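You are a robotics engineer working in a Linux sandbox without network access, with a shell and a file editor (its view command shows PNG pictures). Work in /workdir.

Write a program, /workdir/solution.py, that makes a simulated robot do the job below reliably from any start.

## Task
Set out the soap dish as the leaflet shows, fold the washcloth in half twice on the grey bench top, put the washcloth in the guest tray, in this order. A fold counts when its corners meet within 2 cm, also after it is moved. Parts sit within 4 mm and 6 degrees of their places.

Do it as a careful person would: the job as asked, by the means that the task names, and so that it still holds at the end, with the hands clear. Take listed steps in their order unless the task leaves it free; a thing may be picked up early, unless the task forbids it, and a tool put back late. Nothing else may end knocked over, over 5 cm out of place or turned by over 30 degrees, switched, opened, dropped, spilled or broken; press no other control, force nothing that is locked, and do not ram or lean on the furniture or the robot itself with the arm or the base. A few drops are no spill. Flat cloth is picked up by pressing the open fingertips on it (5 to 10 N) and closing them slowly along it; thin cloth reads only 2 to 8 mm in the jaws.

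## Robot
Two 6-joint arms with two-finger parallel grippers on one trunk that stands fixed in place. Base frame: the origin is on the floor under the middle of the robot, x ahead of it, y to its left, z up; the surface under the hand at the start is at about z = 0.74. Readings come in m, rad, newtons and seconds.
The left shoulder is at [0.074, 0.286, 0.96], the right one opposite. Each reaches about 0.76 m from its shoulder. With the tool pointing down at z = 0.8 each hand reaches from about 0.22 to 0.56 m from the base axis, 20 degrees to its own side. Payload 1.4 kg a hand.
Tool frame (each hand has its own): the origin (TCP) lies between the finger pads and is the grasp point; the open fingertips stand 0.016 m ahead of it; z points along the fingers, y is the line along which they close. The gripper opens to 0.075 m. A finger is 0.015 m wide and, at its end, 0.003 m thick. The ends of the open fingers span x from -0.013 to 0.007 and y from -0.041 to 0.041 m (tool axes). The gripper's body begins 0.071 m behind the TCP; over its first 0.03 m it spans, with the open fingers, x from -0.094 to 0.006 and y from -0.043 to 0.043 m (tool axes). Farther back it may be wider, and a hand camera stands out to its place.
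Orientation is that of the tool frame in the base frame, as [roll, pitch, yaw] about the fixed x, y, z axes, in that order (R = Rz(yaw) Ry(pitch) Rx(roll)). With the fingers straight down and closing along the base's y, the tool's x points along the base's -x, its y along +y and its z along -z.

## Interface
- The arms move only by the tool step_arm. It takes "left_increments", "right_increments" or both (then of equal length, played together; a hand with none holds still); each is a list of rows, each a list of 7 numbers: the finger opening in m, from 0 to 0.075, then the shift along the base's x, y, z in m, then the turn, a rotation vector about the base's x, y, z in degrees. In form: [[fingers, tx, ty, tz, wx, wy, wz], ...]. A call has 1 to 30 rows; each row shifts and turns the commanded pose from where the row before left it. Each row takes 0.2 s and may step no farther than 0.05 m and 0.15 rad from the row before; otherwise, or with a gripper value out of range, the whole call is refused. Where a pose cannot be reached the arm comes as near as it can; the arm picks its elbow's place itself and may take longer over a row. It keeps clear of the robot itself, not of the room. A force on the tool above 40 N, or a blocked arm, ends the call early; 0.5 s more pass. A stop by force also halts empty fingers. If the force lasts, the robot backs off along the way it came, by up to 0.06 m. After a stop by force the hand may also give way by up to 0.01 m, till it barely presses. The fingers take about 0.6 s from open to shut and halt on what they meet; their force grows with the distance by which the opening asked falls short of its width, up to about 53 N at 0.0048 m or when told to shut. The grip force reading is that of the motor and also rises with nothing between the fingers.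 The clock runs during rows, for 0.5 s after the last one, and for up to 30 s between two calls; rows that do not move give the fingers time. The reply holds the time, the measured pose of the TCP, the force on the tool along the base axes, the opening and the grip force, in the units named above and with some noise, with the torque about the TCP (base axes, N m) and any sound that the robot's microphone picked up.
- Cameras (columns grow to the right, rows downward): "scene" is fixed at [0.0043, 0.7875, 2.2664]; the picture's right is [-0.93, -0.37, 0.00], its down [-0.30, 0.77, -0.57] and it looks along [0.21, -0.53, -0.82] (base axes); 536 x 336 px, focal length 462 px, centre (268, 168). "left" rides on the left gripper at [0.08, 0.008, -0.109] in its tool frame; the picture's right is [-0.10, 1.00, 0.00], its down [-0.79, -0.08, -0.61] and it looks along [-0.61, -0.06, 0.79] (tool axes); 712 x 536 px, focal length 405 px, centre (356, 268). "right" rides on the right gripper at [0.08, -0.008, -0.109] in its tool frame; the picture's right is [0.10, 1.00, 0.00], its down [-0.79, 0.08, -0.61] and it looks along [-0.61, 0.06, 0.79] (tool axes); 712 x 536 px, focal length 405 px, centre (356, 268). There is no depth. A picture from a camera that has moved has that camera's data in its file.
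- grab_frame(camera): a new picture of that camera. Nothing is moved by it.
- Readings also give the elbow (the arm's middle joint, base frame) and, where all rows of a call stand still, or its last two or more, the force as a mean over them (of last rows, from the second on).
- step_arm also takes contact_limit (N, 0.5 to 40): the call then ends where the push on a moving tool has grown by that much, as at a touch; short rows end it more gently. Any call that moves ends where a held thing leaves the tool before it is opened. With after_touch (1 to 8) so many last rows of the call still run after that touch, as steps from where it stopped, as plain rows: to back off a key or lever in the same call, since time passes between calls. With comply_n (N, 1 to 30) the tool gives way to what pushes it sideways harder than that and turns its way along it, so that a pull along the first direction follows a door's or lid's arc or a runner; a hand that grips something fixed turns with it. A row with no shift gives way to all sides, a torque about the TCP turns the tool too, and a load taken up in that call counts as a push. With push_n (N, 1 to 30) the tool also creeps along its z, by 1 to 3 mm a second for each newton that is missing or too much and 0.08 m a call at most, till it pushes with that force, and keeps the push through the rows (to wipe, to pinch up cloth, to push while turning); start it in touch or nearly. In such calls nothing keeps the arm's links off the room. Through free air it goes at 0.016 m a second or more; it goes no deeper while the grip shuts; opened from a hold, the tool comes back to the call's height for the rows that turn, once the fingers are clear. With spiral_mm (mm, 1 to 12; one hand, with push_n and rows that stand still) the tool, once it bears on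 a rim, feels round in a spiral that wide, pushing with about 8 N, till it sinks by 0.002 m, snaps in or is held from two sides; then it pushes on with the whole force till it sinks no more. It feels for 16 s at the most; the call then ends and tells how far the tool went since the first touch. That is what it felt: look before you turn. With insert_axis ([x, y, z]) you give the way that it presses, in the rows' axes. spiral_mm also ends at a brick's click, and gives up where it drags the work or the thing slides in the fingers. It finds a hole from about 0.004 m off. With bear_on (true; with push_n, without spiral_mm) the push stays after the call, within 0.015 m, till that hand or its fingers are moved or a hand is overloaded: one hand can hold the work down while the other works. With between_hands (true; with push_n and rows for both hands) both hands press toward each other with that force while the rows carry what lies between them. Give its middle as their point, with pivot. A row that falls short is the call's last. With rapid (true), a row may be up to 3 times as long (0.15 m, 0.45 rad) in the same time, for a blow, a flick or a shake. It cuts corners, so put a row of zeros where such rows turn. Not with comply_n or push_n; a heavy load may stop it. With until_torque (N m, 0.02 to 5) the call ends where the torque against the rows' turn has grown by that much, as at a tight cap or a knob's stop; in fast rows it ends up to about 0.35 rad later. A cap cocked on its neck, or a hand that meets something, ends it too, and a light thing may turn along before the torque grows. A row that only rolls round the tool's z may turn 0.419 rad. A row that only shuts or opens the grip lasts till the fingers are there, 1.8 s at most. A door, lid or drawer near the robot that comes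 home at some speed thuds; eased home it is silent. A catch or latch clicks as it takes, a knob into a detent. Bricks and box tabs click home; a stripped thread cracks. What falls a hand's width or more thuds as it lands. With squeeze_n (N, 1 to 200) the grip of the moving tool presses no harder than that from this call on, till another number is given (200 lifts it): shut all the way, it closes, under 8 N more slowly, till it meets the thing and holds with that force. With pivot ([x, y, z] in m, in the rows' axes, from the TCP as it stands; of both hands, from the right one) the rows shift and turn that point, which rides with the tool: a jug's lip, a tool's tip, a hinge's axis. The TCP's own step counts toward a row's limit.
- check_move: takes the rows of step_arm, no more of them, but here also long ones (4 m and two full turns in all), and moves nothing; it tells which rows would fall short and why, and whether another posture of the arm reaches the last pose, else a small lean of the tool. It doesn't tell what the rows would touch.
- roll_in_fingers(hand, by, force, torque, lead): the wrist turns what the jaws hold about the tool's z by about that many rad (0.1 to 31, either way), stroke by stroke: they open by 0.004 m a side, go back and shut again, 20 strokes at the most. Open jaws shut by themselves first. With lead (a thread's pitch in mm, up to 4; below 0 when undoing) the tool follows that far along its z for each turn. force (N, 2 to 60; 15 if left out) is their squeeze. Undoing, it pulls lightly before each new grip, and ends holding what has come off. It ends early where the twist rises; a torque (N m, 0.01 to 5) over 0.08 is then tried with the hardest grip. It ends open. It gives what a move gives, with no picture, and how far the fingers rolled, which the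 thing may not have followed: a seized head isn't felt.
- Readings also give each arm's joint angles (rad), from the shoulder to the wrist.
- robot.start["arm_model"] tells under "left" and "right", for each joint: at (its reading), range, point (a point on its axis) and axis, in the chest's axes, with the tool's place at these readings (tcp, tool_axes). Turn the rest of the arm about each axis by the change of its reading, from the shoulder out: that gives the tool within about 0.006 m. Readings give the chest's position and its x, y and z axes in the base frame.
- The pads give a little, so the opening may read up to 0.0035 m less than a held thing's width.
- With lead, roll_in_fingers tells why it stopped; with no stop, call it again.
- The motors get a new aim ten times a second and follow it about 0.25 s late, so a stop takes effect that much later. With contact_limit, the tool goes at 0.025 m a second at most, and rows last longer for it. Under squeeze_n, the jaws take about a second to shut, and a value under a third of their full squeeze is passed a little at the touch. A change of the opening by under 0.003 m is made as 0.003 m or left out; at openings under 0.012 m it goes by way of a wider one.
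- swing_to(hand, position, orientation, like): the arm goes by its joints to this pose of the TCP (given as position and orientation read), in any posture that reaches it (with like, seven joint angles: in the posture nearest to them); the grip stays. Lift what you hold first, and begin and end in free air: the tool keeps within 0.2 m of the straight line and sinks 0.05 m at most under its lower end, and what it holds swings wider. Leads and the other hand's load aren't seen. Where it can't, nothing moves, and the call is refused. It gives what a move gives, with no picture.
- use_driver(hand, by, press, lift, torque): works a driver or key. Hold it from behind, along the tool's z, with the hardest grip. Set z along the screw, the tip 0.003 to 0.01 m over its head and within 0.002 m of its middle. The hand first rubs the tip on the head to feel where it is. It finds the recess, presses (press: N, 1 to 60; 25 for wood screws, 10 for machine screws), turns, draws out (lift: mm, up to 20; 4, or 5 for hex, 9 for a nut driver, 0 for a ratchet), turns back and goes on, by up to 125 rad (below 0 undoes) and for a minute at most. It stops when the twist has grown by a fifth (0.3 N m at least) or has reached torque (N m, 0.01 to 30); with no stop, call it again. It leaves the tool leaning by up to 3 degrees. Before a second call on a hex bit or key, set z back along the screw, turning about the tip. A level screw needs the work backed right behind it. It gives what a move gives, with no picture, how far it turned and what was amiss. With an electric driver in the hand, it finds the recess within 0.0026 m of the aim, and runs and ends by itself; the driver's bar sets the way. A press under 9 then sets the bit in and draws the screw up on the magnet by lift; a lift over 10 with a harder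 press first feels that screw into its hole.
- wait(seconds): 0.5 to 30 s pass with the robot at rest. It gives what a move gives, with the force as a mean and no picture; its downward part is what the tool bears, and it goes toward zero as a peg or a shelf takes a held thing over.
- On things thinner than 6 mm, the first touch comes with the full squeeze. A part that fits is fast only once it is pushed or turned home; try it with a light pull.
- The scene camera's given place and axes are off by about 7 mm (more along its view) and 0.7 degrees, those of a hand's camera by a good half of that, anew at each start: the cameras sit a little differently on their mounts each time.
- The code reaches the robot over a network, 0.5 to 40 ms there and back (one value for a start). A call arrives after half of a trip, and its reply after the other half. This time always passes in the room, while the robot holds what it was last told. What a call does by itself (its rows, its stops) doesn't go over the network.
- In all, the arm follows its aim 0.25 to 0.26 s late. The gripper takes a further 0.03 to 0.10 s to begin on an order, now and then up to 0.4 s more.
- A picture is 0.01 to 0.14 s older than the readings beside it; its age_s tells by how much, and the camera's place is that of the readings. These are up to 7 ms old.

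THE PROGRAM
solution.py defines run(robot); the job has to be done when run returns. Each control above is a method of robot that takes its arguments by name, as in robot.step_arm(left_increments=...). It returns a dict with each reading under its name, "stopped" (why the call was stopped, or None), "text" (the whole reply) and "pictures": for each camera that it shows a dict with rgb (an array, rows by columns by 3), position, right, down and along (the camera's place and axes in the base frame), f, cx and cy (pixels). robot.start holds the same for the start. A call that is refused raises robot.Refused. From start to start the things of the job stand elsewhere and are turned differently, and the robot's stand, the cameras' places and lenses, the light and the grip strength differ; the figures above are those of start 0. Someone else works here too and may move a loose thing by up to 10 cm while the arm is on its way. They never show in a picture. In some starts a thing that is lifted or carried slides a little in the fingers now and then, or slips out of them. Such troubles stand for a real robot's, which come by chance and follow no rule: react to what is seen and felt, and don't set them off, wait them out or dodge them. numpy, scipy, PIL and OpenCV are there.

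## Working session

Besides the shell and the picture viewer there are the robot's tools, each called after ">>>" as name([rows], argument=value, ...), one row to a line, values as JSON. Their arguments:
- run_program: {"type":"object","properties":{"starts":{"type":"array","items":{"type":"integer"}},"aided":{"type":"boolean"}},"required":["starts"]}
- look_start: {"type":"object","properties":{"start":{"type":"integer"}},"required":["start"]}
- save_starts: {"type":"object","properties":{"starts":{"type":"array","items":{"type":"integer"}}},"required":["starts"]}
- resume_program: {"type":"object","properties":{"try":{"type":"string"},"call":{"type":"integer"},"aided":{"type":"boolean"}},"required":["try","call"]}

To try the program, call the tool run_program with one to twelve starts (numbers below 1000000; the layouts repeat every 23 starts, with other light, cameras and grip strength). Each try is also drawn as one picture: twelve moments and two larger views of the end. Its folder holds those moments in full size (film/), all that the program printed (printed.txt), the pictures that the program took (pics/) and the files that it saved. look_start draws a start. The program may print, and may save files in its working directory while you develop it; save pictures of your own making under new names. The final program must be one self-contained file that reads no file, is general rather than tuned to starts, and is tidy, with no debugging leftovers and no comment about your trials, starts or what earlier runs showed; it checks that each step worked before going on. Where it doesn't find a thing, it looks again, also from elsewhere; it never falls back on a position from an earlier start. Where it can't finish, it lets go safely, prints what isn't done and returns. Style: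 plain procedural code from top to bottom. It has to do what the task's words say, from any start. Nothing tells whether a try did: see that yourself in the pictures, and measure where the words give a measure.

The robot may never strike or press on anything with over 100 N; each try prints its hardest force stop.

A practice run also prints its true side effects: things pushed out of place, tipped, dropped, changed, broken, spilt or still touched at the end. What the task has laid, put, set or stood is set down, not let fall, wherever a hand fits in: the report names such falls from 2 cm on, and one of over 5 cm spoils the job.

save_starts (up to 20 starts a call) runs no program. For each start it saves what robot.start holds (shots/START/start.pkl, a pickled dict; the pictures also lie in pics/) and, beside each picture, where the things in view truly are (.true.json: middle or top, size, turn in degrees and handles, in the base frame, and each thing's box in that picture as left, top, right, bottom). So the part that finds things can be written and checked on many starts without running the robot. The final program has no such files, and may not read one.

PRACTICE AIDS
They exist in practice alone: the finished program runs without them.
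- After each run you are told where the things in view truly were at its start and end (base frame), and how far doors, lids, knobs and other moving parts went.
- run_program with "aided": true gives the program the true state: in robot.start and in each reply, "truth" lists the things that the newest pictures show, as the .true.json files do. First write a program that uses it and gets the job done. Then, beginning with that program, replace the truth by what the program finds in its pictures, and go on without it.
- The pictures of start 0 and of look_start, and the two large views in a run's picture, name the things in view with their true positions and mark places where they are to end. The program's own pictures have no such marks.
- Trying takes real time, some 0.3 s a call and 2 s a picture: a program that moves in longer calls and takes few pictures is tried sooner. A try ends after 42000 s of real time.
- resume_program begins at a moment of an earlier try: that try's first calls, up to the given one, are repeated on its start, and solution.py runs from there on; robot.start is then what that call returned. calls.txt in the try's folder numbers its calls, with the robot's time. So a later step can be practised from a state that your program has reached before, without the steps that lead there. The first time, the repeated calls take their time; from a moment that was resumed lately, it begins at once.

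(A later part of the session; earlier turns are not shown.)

View /workdir/view/m.png

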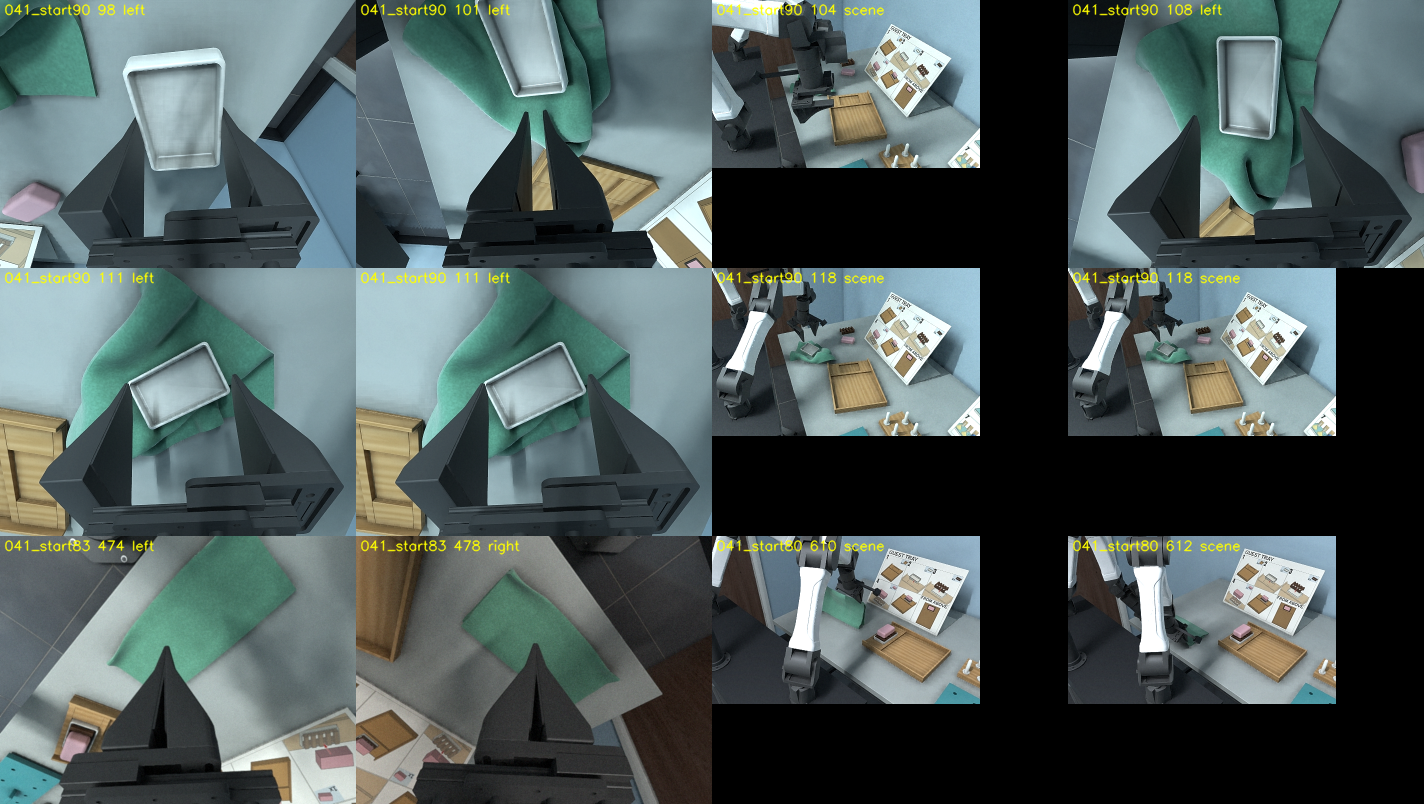

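```bash
cd /workdir; wc -l src/*.py; cat src/10_arm.py
```

```text
   417 src/10_arm.py
   483 src/20_see.py
   183 src/30_survey.py
   539 src/40_parts.py
   720 src/50_cloth.py
    55 src/60_job.py
  2397 total
"""Sets out the soap dish, folds the washcloth in half twice and lays it in the guest tray.

The arms' readings are some degrees off, so both arms are first calibrated on pictures of the
tray. Every thing is then measured again from close by before it is taken or set down, and each
step is checked in a new picture. Lengths are in m, angles in rad, places in the base frame.
"""
from itertools import permutations, product

import cv2
import numpy as np
from scipy import ndimage
from scipy.optimize import least_squares
from scipy.spatial.distance import cdist
from scipy.spatial.transform import Rotation

HANDS = ("left", "right")
OTHER = {"left": "right", "right": "left"}
BENCH_Z = 0.74
UP = np.array([0.0, 0.0, 1.0])
DEG = np.pi / 180

ROBOT = {}    # the link to the robot and its last reply
ARM = {}      # by hand: model, calibration and state of the command
THINGS = {}   # by name: where the thing was last measured
MARKS = {}    # by name: the things that haven't been moved since, as landmarks
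SIGHTS = []   # measurements of landmarks, for the calibration
BENCH = {}    # the bench top's front and left edges
ASKEW = {}    # by name: how a seated part lies off its place, in the tray's axes


# ------------------------------------------------------------------ geometry

def turn(vector):
    return cv2.Rodrigues(np.asarray(vector, float))[0]


def turn_of(matrix):
    return Rotation.from_matrix(matrix).as_rotvec()


def yaw_matrix(yaw):
    return turn([0, 0, yaw])


def yaw_of(matrix):
    return np.arctan2(matrix[1, 0], matrix[0, 0])


def wrap(angle, period=2 * np.pi):
    return (angle + period / 2) % period - period / 2


def unit(vector):
    return vector / (np.linalg.norm(vector, axis=-1, keepdims=True) + 1e-12)


def heading(yaw):
    return np.array([np.cos(yaw), np.sin(yaw), 0.0])


def compose(a, b):
    """Poses are pairs of a position and a rotation matrix."""
    return a[0] + a[1] @ b[0], a[1] @ b[1]


def inverse(a):
    return -a[1].T @ a[0], a[1].T


def flat_pose(x, y, z, yaw):
    return np.array([x, y, z], float), yaw_matrix(yaw)


def apart(a, b, lever=0.06):
    """The distance of two poses, with their turn counted at this lever."""
    return np.linalg.norm(np.r_[a[0] - b[0], lever * turn_of(a[1] @ b[1].T)])


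def raised(pose, height):
    return pose[0] + height * UP, pose[1]


def tipped(pose, way, tilt):
    """The fingertips' pose with the fingers tipped so that they point along way."""
    return pose[0], turn(np.cross(way, UP) * tilt) @ pose[1]


# ------------------------------------------------------------------ the arms

JOINTS = [0, 1, 3, 4, 5, 6]
UPRIGHT = np.array([0, 0, 1, 1, 1, 0]) * np.pi / 2
DOWN = np.diag([-1.0, 1.0, -1.0])
TIP = np.array([-0.001, 0.0, 0.016])   # between the fingertips, in the tool frame
OPEN = 0.075
FRICTION = np.array([0.0055, 0.021, 0.016, 0.010, 0.009, 0.010])   # how far a joint trails
STIFFNESS = np.array([80.0, 80.0, 80.0, 10.0, 10.0, 10.0])         # of the joints, in N m/rad

# Spread of an arm's errors: joint zeros, shift and tilt of its base, shift and turn of its hand, sag.
ERROR_SPREAD = np.r_[np.array([1, 1.5, 1.5, 3, 3, 3]) * DEG, [0.008] * 3, [0.6 * DEG] * 2,
                     [0.003] * 3, [1.5 * DEG] * 3, [0.02] * 2]


def tool_axes(yaw, lean=0.0, side=0.0):
    """Fingers down and closing across the heading yaw; lean tips them towards that heading."""
    return yaw_matrix(yaw) @ turn([side, 0, 0]) @ turn([0, -lean, 0]) @ DOWN


def chain(hand, q):
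    """The model's TCP pose at these joint angles, with a point and the axis of each joint."""
    arm = ARM[hand]
    pose, points, axes = (np.zeros(3), np.eye(3)), [], []
    for point, axis, angle in zip(arm["point"], arm["axis"], q - arm["at"]):
        points.append(pose[0] + pose[1] @ point)
        axes.append(pose[1] @ axis)
        step = turn(axis * angle)
        pose = compose(pose, (point - step @ point, step))
    return compose(pose, arm["tcp"]), np.array(points), np.array(axes)


def model_joints(hand, positions, axes):
    """Joint angles that give these TCP poses in the model; a stretched arm where too far."""
    tcp, points, joint_axes = ARM[hand]["upright"]
    wrist = np.array([points[3, 0], points[3, 1], points[4, 2]])
    fore = points[3] - points[2]
    upper, lower = np.linalg.norm(points[2] - points[1]), np.linalg.norm(fore)
    w = positions + axes @ (DOWN.T @ (wrist - tcp[0])) - np.r_[points[0, :2], points[1, 2]]
    swing = np.arctan2(w[:, 1], w[:, 0])
    local = Rotation.from_rotvec(np.outer(-swing, UP)).as_matrix() @ axes @ DOWN.T
    pitch = np.arctan2(local[:, 0, 2], local[:, 2, 2])
    tilt = -np.arcsin(np.clip(local[:, 1, 2], -1, 1))
    roll = np.arctan2(local[:, 1, 0], local[:, 1, 1])
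    drop = points[3, 2] - wrist[2]
    out = np.hypot(w[:, 0], w[:, 1]) - (points[1, 0] - points[0, 0]) + drop * np.sin(pitch)
    high = w[:, 2] + drop * np.cos(pitch)
    bend = np.arccos(np.clip((out ** 2 + high ** 2 - upper ** 2 - lower ** 2) / (2 * upper * lower), -1, 1))
    shoulder = np.arctan2(out, high) - np.arctan2(lower * np.sin(bend), upper + lower * np.cos(bend))
    elbow = bend - np.arctan2(fore[0], fore[2])
    return UPRIGHT + np.c_[swing * np.sign(joint_axes[0, 2]), shoulder, elbow, pitch - shoulder - elbow,
                           tilt * np.sign(joint_axes[4, 0]), roll * np.sign(joint_axes[5, 2])]


def sag_levers(q):
    """Rough level distance of the wrist from the shoulder and from the elbow."""
    fore = 0.25 * np.sin(q[..., 1] + q[..., 2] - 0.24)
    return np.stack([0.26 * np.sin(q[..., 1]) + fore - 0.35, fore - 0.2], -1)


def error_frames(hand):
    error, shoulder = ARM[hand]["error"], ARM[hand]["upright"][1][1]
    tilt = turn([error[9], error[10], 0])
    return (shoulder - tilt @ shoulder + error[6:9], tilt), (TIP + error[11:14], turn(error[14:17]))


def tip_pose(hand, q, with_twists=False):
    """Calibrated pose of the fingertips; on request also its twist for each of the arm's errors."""
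    error, levers = ARM[hand]["error"], sag_levers(q)
    base, mount = error_frames(hand)
    tcp, points, axes = chain(hand, q + error[:6] + np.r_[0, error[17:] * levers, 0, 0, 0])
    pose = compose(compose(base, tcp), mount)
    if not with_twists:
        return pose
    joints = np.c_[np.cross(axes, pose[0] - base[0] - points @ base[1].T), axes]
    level, none = np.eye(3)[:2], np.zeros((3, 3))
    return pose, np.r_[joints, np.c_[np.eye(3), none], np.c_[np.cross(level, pose[0] - points[1]), level],
                       np.c_[pose[1].T, none], np.c_[none, pose[1].T], joints[1:3] * levers[:, None]].T


def joints_for(hand, poses):
    """Joint readings that put the fingertips at these poses, and how much room the joints have left."""
    error = ARM[hand]["error"]
    base, mount = (inverse(frame) for frame in error_frames(hand))
    positions, axes = np.array([p[0] for p in poses]), np.array([p[1] for p in poses])
    q = model_joints(hand, (positions + axes @ mount[0]) @ base[1].T + base[0], base[1] @ axes @ mount[1])
    q -= error[:6]
    q[:, 1:3] -= error[17:] * sag_levers(q)
    low, high = ARM[hand]["range"].T
    return np.clip(q, low, high), np.minimum(q - low, high - q).min(1)


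def in_reach(hand, poses, room=0.03):
    return joints_for(hand, poses)[1].min() > room


def hand_pose(hand):
    return tip_pose(hand, ARM[hand]["q"])


def read_tcp(reply, hand):
    return (np.array(reply[hand + "_position"]),
            Rotation.from_euler("xyz", reply[hand + "_orientation"]).as_matrix())


def take_reading(reply):
    ROBOT["reply"] = reply
    for hand in HANDS:
        arm, (position, axes) = ARM[hand], read_tcp(reply, hand)
        q = model_joints(hand, position[None], axes[None])[0]
        arm.update(lead=arm["lead"] + arm.get("q", q) - q, q=q, width=reply[hand + "_grip_width"])


def camera_pose(picture):
    axes = np.array([picture["right"], picture["down"], picture["along"]], float).T
    return np.array(picture["position"], float), Rotation.from_matrix(axes).as_matrix()


def set_up(robot):
    ROBOT["link"] = robot
    for store in (THINGS, MARKS, SIGHTS, BENCH):
        store.clear()
    ASKEW.update({name: np.zeros(6) for name in PARTS})
    start = robot.start
    chest = np.array(start["chest position"])
    for hand in HANDS:
        model = start["arm_model"][hand]
        limits = np.array(model["range"])[JOINTS] + np.outer(FRICTION + 0.012, [1, -1])
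        limits[2, 0] = 0.55   # the elbow stays a little bent
        tips = compose(read_tcp(start, hand), (TIP, np.eye(3)))
        ARM[hand] = {
            "at": np.array(model["at"])[JOINTS], "range": limits,
            "point": np.array(model["point"])[JOINTS] + chest, "axis": unit(np.array(model["axis"])[JOINTS]),
            "tcp": (np.array(model["tcp"]) + chest, Rotation.from_matrix(np.array(model["tool_axes"]).T).as_matrix()),
            "camera": compose(inverse(tips), camera_pose(start["pictures"][hand])),
            "error": np.zeros(len(ERROR_SPREAD)), "grip": OPEN}
        forget_lead(hand)
        ARM[hand]["upright"] = chain(hand, UPRIGHT)
    take_reading(start)


# ------------------------------------------------------------------ moving

def forget_lead(hand):
    """After a stop the command stands about at the reading, until the joints show how they trail it."""
    ARM[hand].update(lead=np.zeros(6), bias=np.zeros(6), unsure=np.ones(6, bool))


def send(rows, **options):
    """Plays rows for one or both hands and tells whether they ran in full."""
    count = len(next(iter(rows.values())))
    for first in range(0, count, 30):
        lists = {hand + "_increments": np.asarray(part[first:first + 30], float).tolist()
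                 for hand, part in rows.items()}
        reply = ROBOT["link"].step_arm(**lists, **options)
        take_reading(reply)
        if reply["stopped"] or "out of reach" in reply["text"]:
            for hand in rows:
                forget_lead(hand)
            return False
    return True


def still_rows(openings):
    return [[opening, 0, 0, 0, 0, 0, 0] for opening in openings]


def rows_along(hand, commands):
    """Rows that take the hand's command through these joint angles."""
    arm = ARM[hand]
    poses = [chain(hand, q)[0] for q in [arm["q"] + arm["lead"], *commands]]
    return np.array([np.r_[arm["grip"], b[0] - a[0], turn_of(b[1] @ a[1].T) / DEG] for a, b in zip(poses, poses[1:])])


def send_commands(commands, rest=1, **options):
    rows = {hand: rows_along(hand, path) for hand, path in commands.items()}
    sizes = np.max([np.maximum(np.linalg.norm(r[:, 1:4], axis=1) / 0.049, np.linalg.norm(r[:, 4:], axis=1) / 8.4)
                    for r in rows.values()], axis=0)
    pieces = sizes.astype(int) + 1
    for hand, part in rows.items():
        part[:, 1:] /= pieces[:, None]
        rows[hand] = list(np.repeat(part, pieces, axis=0)) + still_rows([ARM[hand]["grip"]] * rest)
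    if not send(rows, **options):
        return False
    for hand, path in commands.items():
        ARM[hand]["lead"] = path[-1] - ARM[hand]["q"]
    return True


def follow(paths, touching=False, push=0.0, rest=1, **options):
    """Takes the joints along these paths. Each command leads its joint by what friction holds back,
    and by as much more as presses the fingertips down with the force push."""
    commands, ways, biases, before = {}, {}, {}, {hand: ARM[hand]["q"] for hand in paths}
    for hand, path in paths.items():
        aim, lead, way = ARM[hand]["q"], ARM[hand]["lead"] - ARM[hand]["bias"], np.zeros(6)
        biases[hand] = -push * tip_pose(hand, path[-1], True)[1][2, :6] / STIFFNESS
        commands[hand] = []
        for q in path:
            moves = abs(q - aim) > 0.0015
            way = np.where(moves, np.sign(q - aim), way)
            pull = np.clip(way * lead, 0.85 * FRICTION, 2.5 * FRICTION) if len(path) == 1 else FRICTION
            lead = np.where(moves, way * pull, lead)
            aim = np.where(moves, q, aim)
            commands[hand].append(aim + lead + biases[hand])
        ways[hand] = way
    if not send_commands(commands, rest, **options):
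        return False
    for hand in paths:
        arm = ARM[hand]
        arm["bias"] = biases[hand]
        if not touching and not push:
            gone = abs(arm["q"] - before[hand]) * (ways[hand] != 0)
            trust = (gone > 0.004) * np.where(arm["unsure"], 1.0, np.where(gone > 0.1, 0.6, 0.2))
            arm["lead"] += trust * (ways[hand] * FRICTION - arm["lead"])
            arm["unsure"] &= trust == 0
    return True


def eased(count):
    """Fractions of a move that starts briskly and ends gently."""
    share = np.arange(1, count + 1) / count
    return np.sin(share * np.pi / 2) if count > 2 else share


def between(a, b, share):
    return a[0] + share * (b[0] - a[0]), turn(share * turn_of(b[1] @ a[1].T)) @ a[1]


def move(targets, step=0.025, within=None, **options):
    """Moves the fingertips in straight lines; with within, goes on until they are that near."""
    starts = {hand: hand_pose(hand) for hand in targets}
    count = 1 + int(max(max(np.linalg.norm(pose[0] - starts[hand][0]) / step,
                            np.linalg.norm(turn_of(pose[1] @ starts[hand][1].T)) / 0.1)
                        for hand, pose in targets.items()))
    done = follow({hand: joints_for(hand, [between(starts[hand], pose, s) for s in eased(count)])[0]
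                   for hand, pose in targets.items()}, **options)
    for hand, pose in targets.items() if within else ():
        settle(hand, pose, within)
    return done


def miss(hand, pose):
    return apart(hand_pose(hand), pose)


def nudge(hand, point, shift, yaw=0.0):
    """Shifts a point that rides with the hand by a little, and turns it. The wrist sticks least, so it does
    the work; the shoulder joins in only to change the height."""
    pose, twists = tip_pose(hand, ARM[hand]["q"], True)
    speeds = np.r_[twists[:3, :6] + np.cross(twists[3:, :6].T, point - pose[0]).T, twists[5:, :6]]
    aims, joints = ([0, 1, 2, 3], [1, 3, 4, 5]) if shift[2] else ([0, 1, 3], [3, 4, 5])
    q, (low, high) = ARM[hand]["q"].copy(), ARM[hand]["range"].T
    q[joints] += np.linalg.solve(speeds[np.ix_(aims, joints)], np.r_[shift, yaw][aims])
    if (q < low - 0.005).any() or (q > high + 0.005).any():
        q = joints_for(hand, [(pose[0] + shift, yaw_matrix(yaw) @ pose[1])])[0][0]
    return follow({hand: [np.clip(q, low, high)]})


def settle(hand, pose, within):
    """Makes up for what the fingertips still miss of a pose near by, till they are about this near to it."""
    for slack in within * np.array([1, 1, 1, 1.3, 1.7, 2.5]):
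        now = hand_pose(hand)
        shift, twist = pose[0] - now[0], turn_of(pose[1] @ now[1].T)
        if np.linalg.norm(shift) > 0.016 or np.linalg.norm(twist[:2]) > 25 * slack:
            follow({hand: joints_for(hand, [pose])[0]})
        elif np.linalg.norm([*shift, 0.04 * twist[2]]) > slack:
            nudge(hand, now[0], shift * [1, 1, abs(shift[2]) > 0.7 * slack], twist[2])
        else:
            break


def press(hands, force):
    """Lowers the fingertips onto what is just beneath them, and presses with this force."""
    for _ in range(5):
        before = {hand: hand_pose(hand) for hand in hands}
        follow({hand: joints_for(hand, [raised(before[hand], -0.001)])[0] for hand in hands}, push=force, rest=0)
        if all(before[hand][0][2] - hand_pose(hand)[0][2] < 0.0015 for hand in hands):
            break


def travel(hand, pose, height=0.0):
    """Goes to a pose by the joints; on the way the fingertips keep above height and both ends."""
    for _ in range(3):
        now, width = hand_pose(hand), ARM[hand]["width"]
        far = np.linalg.norm((pose[0] - now[0])[:2]) > 0.03 or np.linalg.norm(turn_of(pose[1] @ now[1].T)) > 0.4
        floor = max(min(now[0][2], pose[0][2]), height if far else 0.0)
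        stops = [ARM[hand]["q"]] + [lifted_joints(hand, end, floor) for end in (now, pose)]
        stops.append(joints_for(hand, [pose])[0][0])
        path = []
        for leg, (a, b) in enumerate(zip(stops, stops[1:])):
            size = np.max(abs(b - a) / [0.08, 0.08, 0.1, 0.12, 0.12, 0.13])
            for share in eased(int(size * 1.3) + 2) if size > 0.02 else ():
                q = a + share * (b - a)
                path.append(lifted_joints(hand, tip_pose(hand, q), floor) if leg == 1 else q)
        if not path or follow({hand: path}, rest=2):
            return True
        if ARM[hand]["grip"] == 0 and ARM[hand]["width"] < 0.7 * width:
            break   # what it held is gone
    return False


def lifted_joints(hand, pose, floor=0.0):
    """Joint angles for this pose, raised to floor if lower. The tool tips outwards to spare the arm,
    and stays short of a place that is too far even so."""
    position = np.r_[pose[0][:2], max(pose[0][2], floor)]
    away, tips = unit((position - ARM[hand]["point"][0]) * [1, 1, 0]), np.arange(0, 1.2, 0.01)
    axes = Rotation.from_rotvec(np.outer(tips, np.cross(away, UP))).as_matrix() @ pose[1]
    for short in np.arange(0, 0.3, 0.01):
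        q, room = joints_for(hand, [(position - short * away, tool) for tool in axes])
        stretched = q[:, 2] <= ARM[hand]["range"][2, 0]
        if not stretched.all():
            break
    return q[np.argmin(tips + 20 * np.maximum(-room, 0) + np.maximum(0.85 - q[:, 2], 0) + 100 * stretched)]


def set_grip(hand, opening, rows=4, **options):
    ARM[hand]["grip"] = opening
    return any(send({hand: still_rows([opening] * rows)}, **options) for _ in range(3))


def back_off(hand, height=0.05):
    move({hand: tip_pose(hand, lifted_joints(hand, raised(hand_pose(hand), height)))}, 0.012)


def park(hand):
    """Takes the arm out to its own side, clear of the other one."""
    yaw = (0.35 if hand == "left" else -0.35)
    pose = np.r_[ARM[hand]["point"][0][:2], 0.98] + 0.22 * heading(yaw), tool_axes(yaw, 5 * DEG)
    if np.linalg.norm(hand_pose(hand)[0] - pose[0]) > 0.04:
        travel(hand, pose, 0.87)
```

```bash
cd /workdir; sed -n 1,420p src/50_cloth.py
```

```text
# ------------------------------------------------------------------ seeing the cloth

SIDE = 0.272    # of the cloth when it lies flat
FINE = 0.001    # cell of its outline
BLUNT = 12      # the cost of taking a place on the outline that is no corner

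# By the number of its folds: the size of the cloth's outline; how far that size, its sides and its corners
# may be off; and the level of its edge.
FOLDED_SIZE = np.array([(0.275, 0.275), (0.139, 0.281), (0.138, 0.142)])
FOLDED_PLAY = np.array([(0.011, 0.011, 0.008, 0.011), (0.008, 0.013, 0.013, 0.014), (0.011, 0.011, 0.011, 0.014)])
EDGE_LEVEL = (0.002, 0.006, 0.012)


def cloth_outline(views, middle, level=0.002, span=0.3):
    """The outline of the green patch near middle that all the views agree on: points 1 mm apart,
    anticlockwise, and for each whether it is the cloth's own edge and not that of a view."""
    grid = grid_over(middle[:2] - span, middle[:2] + span, FINE)
    green, seen = np.ones(grid.shape[:2], bool), np.zeros(grid.shape[:2], bool)
    for view in views:
        view = view | {"blind": ndimage.maximum_filter(view["blind"], 15)}
        tone, shown = from_above(view, cv2.blur(shade(view, GREEN), (3, 3)), BENCH_Z + level, grid)
        green &= (tone > 0.27) | (shown == 0)
        seen |= shown > 0
    mask = cv2.morphologyEx((green & seen).astype(np.uint8), cv2.MORPH_CLOSE, np.ones((3, 3)))
    _, labels, stats, centres = cv2.connectedComponentsWithStats(cv2.morphologyEx(mask, cv2.MORPH_OPEN, np.ones((3, 3))))
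    pieces = (stats[:, cv2.CC_STAT_AREA] > 800) & (np.linalg.norm(centres * FINE - span, axis=1) < 0.2)
    mask = (pieces[labels] & (labels > 0)).astype(np.uint8)
    if not mask.any():
        return None
    mask |= cv2.fillConvexPoly(0 * mask, cv2.convexHull(cv2.findNonZero(mask)), 1) & ~seen
    contour = max(cv2.findContours(mask, cv2.RETR_EXTERNAL, cv2.CHAIN_APPROX_NONE)[0], key=cv2.contourArea)
    if cv2.contourArea(contour) * FINE ** 2 < 0.004:
        return None
    columns, rows = contour[::-1 if cv2.contourArea(contour, True) > 0 else 1, 0].T
    points = ndimage.gaussian_filter1d(grid[rows, columns], 1.0, axis=0, mode="wrap")
    along = np.cumsum(np.linalg.norm(points - np.roll(points, 1, 0), axis=1))
    even = np.searchsorted(along, np.arange(0, along[-1], FINE))
    sure = ndimage.minimum_filter(seen, 7, mode="constant")[rows, columns]
    return {"points": points[even], "sure": sure[even], "area": cv2.contourArea(contour) * FINE ** 2,
            "middle": np.r_[(points.min(0) + points.max(0)) / 2, BENCH_Z]}


def grip_points(outline):
    """The outline's corners, and some places between them: for each its index and place, its heading into
    the cloth, and how unlike a square's corner it is."""
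    points = outline["points"] @ [1, 1j]
    legs = {count: (np.roll(points, -count) - points, np.roll(points, count) - points) for count in (12, 32)}
    near, far = (np.angle(behind / (ahead + 1e-9)) % (2 * np.pi) for ahead, behind in legs.values())
    costs = (np.maximum(near - 95 * DEG, 0) / (15 * DEG)) ** 2 + ((far - 90 * DEG) / (25 * DEG)) ** 2
    sharp = (near + far == ndimage.minimum_filter1d(near + far, 41, mode="wrap")) & (np.maximum(near, far) < 135 * DEG)
    blunt = (np.arange(len(points)) % 30 == 0) & (far < 190 * DEG) & ~ndimage.maximum_filter1d(sharp, 41, mode="wrap")
    usable = ndimage.minimum_filter1d(outline["sure"], 25, mode="wrap") & (bench_margin(outline["points"]) > -0.005)
    return [{"index": i, "place": np.r_[outline["points"][i], BENCH_Z], "inwards": np.angle(legs[32][0][i]) + far[i] / 2,
             "cost": min(costs[i], 7) if sharp[i] else BLUNT} for i in np.flatnonzero((sharp | blunt) & usable)]


def edge_cost(outline, first, second):
    """How unlike one of the cloth's edges the outline is, from one grip point anticlockwise to another."""
    points = np.roll(outline["points"] @ [1, 1j], -first["index"])
    points = points[:(second["index"] - first["index"]) % len(points) + 1] - points[0]
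    bulge, excess = (points / np.exp(1j * np.angle(points[-1]))).imag, len(points) * FINE - SIDE - 0.008
    better, worse = sorted([first["cost"], second["cost"]])
    return max(120 * excess, -10 * excess) - 28 * bulge.min() + 90 * bulge.max() + 0.6 * better + 0.5 * worse


def box_of(outline, yaw=0.0):
    """The four straight sides that follow an outline, as a box whose x axis is near yaw: its pose, size and
    corners (near right, far right, far left, near left), and how far the outline strays from it."""
    points = outline["points"]
    angle = cv2.minAreaRect((points * 1000).astype(np.float32))[2] * DEG
    axes = yaw_matrix(yaw + wrap(angle - yaw, np.pi / 2))[:2, :2]
    local = points @ axes
    low, high = local.min(0), local.max(0)
    lines = {}
    for axis in (0, 1):
        inner = outline["sure"] & (abs(local[:, 1 - axis] - (low + high)[1 - axis] / 2) < 0.42 * (high - low)[1 - axis])
        for end, edge in ((-1, low[axis]), (1, high[axis])):
            side = local[inner & (abs(local[:, axis] - edge) < 0.25 * (high - low)[axis])]
            lines[axis, end] = np.polyfit(side[:, 1 - axis], side[:, axis], 1) if len(side) > 30 else (0.0, edge)
    corners = []
    for sx, sy in ((-1, -1), (1, -1), (1, 1), (-1, 1)):
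        (a, b), (c, d) = lines[0, sx], lines[1, sy]
        corners.append(axes @ np.linalg.solve([[1, -a], [-c, 1]], [b, d]))
    corners = np.c_[corners, np.full(4, BENCH_Z)]
    along, across = np.array([[-1, 1, 1, -1], [-1, -1, 1, 1]]) @ corners / 2
    both = unit(along) + unit(np.cross(across, UP))
    strays = [abs(cv2.pointPolygonTest(corners[:, :2].astype(np.float32), point, True))
              for point in points[outline["sure"]].tolist()]
    return {"pose": (corners.mean(0), yaw_matrix(np.arctan2(both[1], both[0]))), "corners": corners,
            "size": np.linalg.norm([along, across], axis=1), "stray": max(strays, default=1.0),
            "gaps": np.linalg.norm(points - corners[:, None, :2], axis=2).min(1)}


def lies_folded(box, folds, slack=1.0):
    """Whether a box is that of the cloth with so many neat folds."""
    size = box["size"] if folds == 1 else np.sort(box["size"])
    return (np.r_[abs(size - FOLDED_SIZE[folds]), box["stray"], box["gaps"].max()] < slack * FOLDED_PLAY[folds]).all()


def look_at_cloth(middle, folds):
    """The cloth's outline in pictures from both hands, with the fingers shut and out of the way."""
    for _ in range(3):
        views = []
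        for hand in HANDS:
            ARM[hand]["grip"] = 0.0
            views.append(go_look(hand, np.r_[middle[:2], BENCH_Z], 0.42 - 0.05 * folds, lean=-25 * DEG, above=(5 + 4 * folds) * DEG))
        outline = cloth_outline([view for view in views if view], middle, EDGE_LEVEL[folds])
        if not outline or np.linalg.norm((outline["middle"] - middle)[:2]) < 0.06:
            break
        middle = outline["middle"]
    dbg("BOX", folds, bx(outline and box_of(outline)), outline and outline["area"] / SIDE ** 2, cloth_log(f"look {folds}"))
    return outline


def find_cloth(folds=0):
    """Looks for the cloth where the fixed camera shows it, and then all over the bench."""
    for hand in HANDS:
        park(hand)
    middle = work_place()
    rough = cloth_outline([look("scene")], middle, span=0.36)
    for place in ([rough["middle"]] if rough else []) + [middle, middle - 0.15 * Y, middle + 0.15 * Y]:
        outline = look_at_cloth(place, folds)
        if outline:
            return outline
    return None


def work_place():
    """The middle of the part of the bench that both hands reach and that has room for the flat cloth."""
    position, axes = THINGS["tray"]
    tray_edge = position[1] + abs(axes[1, :2]) @ SHAPES["tray"]["size"][:2] / 2
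    y = min(max(0.02, tray_edge + SIDE / 2 + 0.04), BENCH["left"] - SIDE / 2 - 0.03)
    return np.array([max(BENCH["front"] + 0.165, 0.41), y, BENCH_Z])


def fold_place():
    """Where the middle of the first fold is laid down, with the rest of the cloth beyond it."""
    return np.array([max(BENCH["front"] + 0.05, 0.345), work_place()[1], BENCH_Z])


# ------------------------------------------------------------------ handling the cloth

def clears_stand(hand, pose):
    """Whether the hand's camera and wrist keep ahead of the robot's own stand, or above it."""
    tcp, joints, _ = chain(hand, joints_for(hand, [pose])[0][0])
    camera = tcp[0] + tcp[1] @ (ARM[hand]["camera"][0] + TIP)
    return (camera[0] > 0.2 or camera[2] > 0.885) and (joints[3, 0] > 0.19 or joints[3, 2] > 0.93)


def pinch_pose(hand, point, yaw, least=10 * DEG):
    """The fingertips' pose for a pinch at this point, leaning as little as the reach allows; or None."""
    for lean in [*np.arange(least, 33 * DEG, 2 * DEG), 4 * DEG]:
        pose = point, tool_axes(yaw, lean)
        if in_reach(hand, [pose, raised(pose, 0.06)], 0.06) and clears_stand(hand, pose):
            return pose
    return None


def glide(stops, step=0.02, **options):
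    """Takes the fingertips through these poses without a halt, tipping the tools where the reach needs it.
    If the call is cut short, they go on from where they are."""
    last, paths = {hand: hand_pose(hand) for hand in stops[0]}, {hand: [] for hand in stops[0]}
    for stop in stops:
        count = 1 + int(max(apart(last[hand], pose, 0.18) for hand, pose in stop.items()) / step)
        for hand, pose in stop.items():
            paths[hand] += [lifted_joints(hand, between(last[hand], pose, (i + 1) / count)) for i in range(count)]
        last = stop
    for _ in range(3):
        if follow(paths, **options):
            break
        reached = sum(np.linalg.norm(path - ARM[hand]["q"], axis=1) for hand, path in paths.items()).argmin()
        paths = {hand: path[reached:] for hand, path in paths.items()}


def shifted(poses, shift):
    return {hand: (pose[0] + shift, pose[1]) for hand, pose in poses.items()}


def holds_cloth(hands):
    return all(ARM[hand]["width"] > 0.001 for hand in hands)


def hover_over(hand, pose, opening, level=0.002, height=0.06):
    """Goes over a place where the cloth is to be pinched, and gives its outline as seen from there."""
    ARM[hand]["grip"] = opening
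    travel(hand, raised(pose, height), 0.84)
    return cloth_outline([still_look(hand)], pose[0], level)


def poise(poses):
    """Brings the fingertips to these poses with care that both stand equally high."""
    move(poses, 0.012)
    for slack in (0.0015, 0.0015, 0.0018, 0.0022, 0.003):
        off = {hand: joints_for(hand, [pose])[0] for hand, pose in poses.items() if apart(hand_pose(hand), pose, 0.12) > slack}
        if off:
            follow(off)


def shut_slowly(hands):
    widths = {hand: min(ARM[hand]["width"], ARM[hand]["grip"]) for hand in hands}
    steps = np.arange(1, 3 + max(max(widths.values()) - 0.012, 0) // 0.004) * 0.004
    return send({hand: still_rows(list(np.where(width - steps > 0.0119, width - steps, 0.0)) + [0.0, 0.0])
                 for hand, width in widths.items()}, squeeze_n=200)


def pinch(poses, thickness=0.003, force=7):
    """Presses the open fingertips on the cloth and closes them slowly along it."""
    poise(shifted(poses, (thickness + 0.007) * UP))
    dbg("over", pinch_log(poses))
    move(shifted(poses, (thickness - 0.002) * UP), 0.005, touching=True)
    for _ in range(3):
        press(poses, force)
        dbg("pressed", pinch_log(poses))
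        if shut_slowly(poses):
            break
    dbg("closed", pinch_log(poses))
    for hand in poses:
        ARM[hand]["grip"] = 0.0
    return holds_cloth(poses)


def release(hands, opening=0.03):
    """Opens the fingers on cloth that lies on something, and draws them back clear of it."""
    for hand in hands:
        ARM[hand]["grip"] = opening
    for _ in range(2):
        if send({hand: still_rows([opening] * 3) for hand in hands}):
            break
    poses = {hand: hand_pose(hand) for hand in hands}
    glide([{hand: (pose[0] + 0.06 * UP - 0.07 * pose[1][:, 2] * [1, 1, 0], pose[1]) for hand, pose in poses.items()}], 0.014)


def drape(ends, way, path):
    """Lays down cloth that hangs from the hands, so that it trails behind them. They go along way to the
    poses ends; path tells how far before and how high over these they pass."""
    stops = [shifted(ends, height * UP - before * way) for before, height in path]
    glide(stops[:1], rest=3)
    dbg("hanging", cloth_log("hanging"), [ps(hand_pose(hand)) for hand in ends])
    glide(stops[1:], 0.015)
    dbg("draped", pinch_log(stops[-1]), cloth_log("draped"))
    held = holds_cloth(ends)
    release(ends)
    return held


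def path_onto_bench(length, thickness):
    """A path for drape that drags the lower edge a good way, so that no corner stays tucked under."""
    return [(length + 0.085, length + 0.022), (length + 0.06, length - 0.008), (length, length - 0.032),
            (0.04, 0.04), (0.0, 0.008 + thickness)]


# ------------------------------------------------------------------ spreading the cloth

def corner_grip(hand, corner, way):
    """How to pinch a corner so that it lies untwisted once the hands have drawn the cloth along way:
    the cost, pose and opening of the pinch and the hand's last heading; None if out of reach."""
    side, opening = 1 if hand == "left" else -1, 0.03 if corner["cost"] < BLUNT else 0.045
    for cost, across in enumerate(np.array([45, 70, -45, 90, 20, 0, -20]) * DEG):   # best across an edge
        twist, last = side * way[0] * across, 90 * DEG + way[0] * (45 * DEG - across)
        inset = 0.022 + 0.003 * abs(np.sin(2 * twist)) + (opening / 2 - 0.018) * np.sin(twist) ** 2
        point = corner["place"] + inset * heading(corner["inwards"] - 10 * DEG * np.sin(2 * twist))
        pose = last < 120 * DEG and pinch_pose(hand, point, corner["inwards"] + twist)
        if pose:
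            return {"cost": 0.3 * cost, "pose": pose, "opening": opening, "last": -side * np.clip(last, 40 * DEG, 90 * DEG)}
    return None


def arm_points(hand, pose):
    """Points along the forearm and round the hand, with the fingertips at this pose."""
    joints = chain(hand, joints_for(hand, [pose])[0][0])[1]
    body = pose[0] + np.array([(0, 0, 0), (-0.06, 0, -0.1), (0.06, 0, -0.12)]) @ pose[1].T
    return np.r_[np.linspace(joints[2], joints[3], 5), joints[4:], body]


def out_of_the_way(left, right):
    """The left hand's pose, leant away and moved aside as little as leaves room for a pinch by the right hand."""
    taken = np.r_[arm_points("right", right), arm_points("right", raised(right, 0.06))]
    points = np.linspace(left[0], np.r_[right[0][:2], left[0][2]] + 0.22 * Y, 11)
    poses = [left] + [(point, tool_axes(-80 * DEG, 38 * DEG)) for point in points]
    return next((pose for pose in poses if in_reach("left", [pose]) and clears_stand("left", pose)
                 and cdist(arm_points("left", pose), taken).min() > 0.125), poses[-1])


def blame_on(point, doubts):
    """doubts lists places with what counts against taking them."""
    return sum(blame for place, blame in doubts if np.linalg.norm(point["place"] - place) < 0.03)


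def choose_corners(outline, doubts):
    """The two places of the outline that most likely are the ends of one of the cloth's edges, and the way to draw them."""
    edges, plans = [], []
    for ends in permutations(grip_points(outline), 2):
        if 0.16 < np.linalg.norm(ends[0]["place"] - ends[1]["place"]) < SIDE + 0.025:
            edges.append((edge_cost(outline, *ends) + sum(blame_on(end, doubts) for end in ends), ends))
    for (cost, ends), sign in product(sorted(edges, key=lambda edge: edge[0])[:20], (-1, 1)):
        corners = dict(zip(HANDS, ends[::-sign]))
        across = unit(corners["left"]["place"] - corners["right"]["place"])[1]
        left, right = (across > -0.1 and corner_grip(hand, corners[hand], sign * X) for hand in HANDS)
        if left and right:
            start = raised(left["pose"], 0.025)
            drag = np.linalg.norm(out_of_the_way(start, right["pose"])[0] - start[0])
            plans.append((cost + 0.2 * (left["cost"] + right["cost"]) + 3 * drag - 0.7 * across, corners, sign * X))
    dbg("pairs", [(round(float(p[0]), 1), p[1]["left"]["place"][:2].round(3).tolist(), p[1]["right"]["place"][:2].round(3).tolist(), int(p[2][0])) for p in sorted(plans, key=lambda p: p[0])[:3]])
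    return min(plans, key=lambda plan: plan[0])[1:] if plans else None


def corner_near(outline, corner):
    """The grip point of a closer look that stands for this corner: the corner as it was if a finger hides it."""
    if not outline:
        return None
    near = [(point["cost"] + (np.linalg.norm(point["place"] - corner["place"]) / 0.018) ** 2, point)
            for point in grip_points(outline)]
    if np.linalg.norm(outline["points"][~outline["sure"]] - corner["place"][:2], axis=1).min(initial=1) < 0.013:
        near.append((BLUNT - 2, corner))
    cost, point = min(near, key=lambda entry: entry[0], default=(np.inf, None))
    return point if cost < 2 * BLUNT else None


def pinch_corner(hand, corner, way):
    """Goes over a corner, chooses the pinch anew from what shows there, and lifts the corner a little.
    Gives the hand's heading for laying it down, or None."""
    grip = corner_grip(hand, corner, way)
    for _ in range(3):
        corner = corner_near(hover_over(hand, grip["pose"], grip["opening"]), corner)
        grip = corner and corner_grip(hand, corner, way)
        dbg("corner", hand, corner and (corner["place"][:2], round(corner["inwards"] / DEG), round(float(corner["cost"]), 1)), grip and (ps(grip["pose"]), round(grip["last"] / DEG)))
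        if not grip:
            break
        ARM[hand]["grip"] = grip["opening"]
        pinch({hand: grip["pose"]})
        glide([{hand: raised(grip["pose"], 0.025)}], 0.01)
        if holds_cloth([hand]):
            return grip["last"]
    return None


def take_corners(corners, way):
    """Pinches one corner after the other. Gives the last headings of the hands that got theirs, and lets go
    unless both did."""
    park("right")
    yaws = {}
    for hand in HANDS:
        if yaws:
            glide([{"left": out_of_the_way(hand_pose("left"), corner_grip(hand, corners[hand], way)["pose"])}], 0.012)
            dbg("aside", cloth_log("aside"))
        yaw = pinch_corner(hand, corners[hand], way)
        if yaw is None:
            release(["left"])
            break
        yaws[hand] = yaw
    return yaws


def trail_out(hand):
    """Lays down cloth that hangs from one hand, drawn out aslant so that its corners show."""
    side = 1 if hand == "left" else -1
    way = heading(side * 140 * DEG)
    park(OTHER[hand])
    drape({hand: (work_place() + 0.17 * way, tool_axes(-side * 50 * DEG, 10 * DEG))}, way,
          [(0.34, 0.37), (0.31, 0.3), (0.12, 0.09), (0.0, 0.012)])


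def spread(yaws, way):
    """Lifts the cloth by the two held corners, stretches their edge and draws it down flat onto the bench.
    Gives the places where these corners then lie."""
    middle = work_place()

    def parted(half, x=0.38, z=BENCH_Z + 0.3):
        lean = np.interp(half, (0.05, 0.11), (30, 16)) * DEG
        return {hand: (np.array([x, middle[1] + side * half, z]), tool_axes(yaws[hand], lean)) for hand, side in zip(HANDS, (1, -1))}

    half = min(np.linalg.norm(hand_pose("left")[0] - hand_pose("right")[0]) / 2, 0.106)
    glide([{hand: raised(hand_pose(hand), 0.08) for hand in HANDS}, parted(half)])
    while half < 0.165 and holds_cloth(HANDS) and (hand_pose("left")[0] - hand_pose("right")[0])[1] / 2 > half - 0.003:
        half += 0.006
        glide([parted(half)])
        dbg("stretch", half, (hand_pose("left")[0] - hand_pose("right")[0]) / 2)
    if not holds_cloth(HANDS):
        trail_out(max(HANDS, key=lambda hand: ARM[hand]["width"]))
        return []
    ends = parted(half, middle[0] + 0.125 * way[0], BENCH_Z)
    sweep = ((0.28, 0.29), (0.25, 0.24), (0.2, 0.205), (0.08, 0.2))   # combs the lower corners backwards
    glide([shifted(ends, height * UP - before * way) for before, height in sweep])
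    glide([shifted(ends, 0.29 * UP - 0.08 * way)])
    drape(ends, way, [(0.3, 0.29), (0.275, 0.245), (0.22, 0.19), (0.115, 0.085), (0.0, 0.012)])
    return [ends[hand][0] + 0.016 * (way + side * Y) for hand, side in zip(HANDS, (1, -1))]


def shake_out(outline, doubts=()):
    """Lifts the cloth by one corner, so that it falls open, and lays it down on the free part of the bench."""
    grips = [(point["cost"] + blame_on(point, doubts) + grip["cost"], hand, point)
             for hand in HANDS for point in grip_points(outline) if (grip := corner_grip(hand, point, -X))]
    if grips:
        _, hand, point = min(grips, key=lambda entry: entry[0])
        park(OTHER[hand])
        if pinch_corner(hand, point, -X):
            glide([{hand: raised(hand_pose(hand), 0.32)}])
            trail_out(hand)


def lay_flat(outline, doubts):
    """Spreads the cloth till the pictures show it flat. Gives its outline then, or None."""
    for attempt in range(12):
        if not outline or lies_folded(box_of(outline), 0, 1 + 0.08 * attempt):
            return outline
        choice = choose_corners(outline, doubts)
        if not choice or len(doubts) > 4 or (attempt == 0 and outline["area"] < 0.31 * SIDE ** 2):
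            shake_out(outline, doubts)
            doubts = []
        elif len(yaws := take_corners(*choice)) < 2:
            doubts = doubts + [(choice[0][HANDS[len(yaws)]]["place"], 4)]
        else:
            doubts = [(place, 1) for place in spread(yaws, choice[1])]
        outline = find_cloth()
    return None


# ------------------------------------------------------------------ folding the cloth
```

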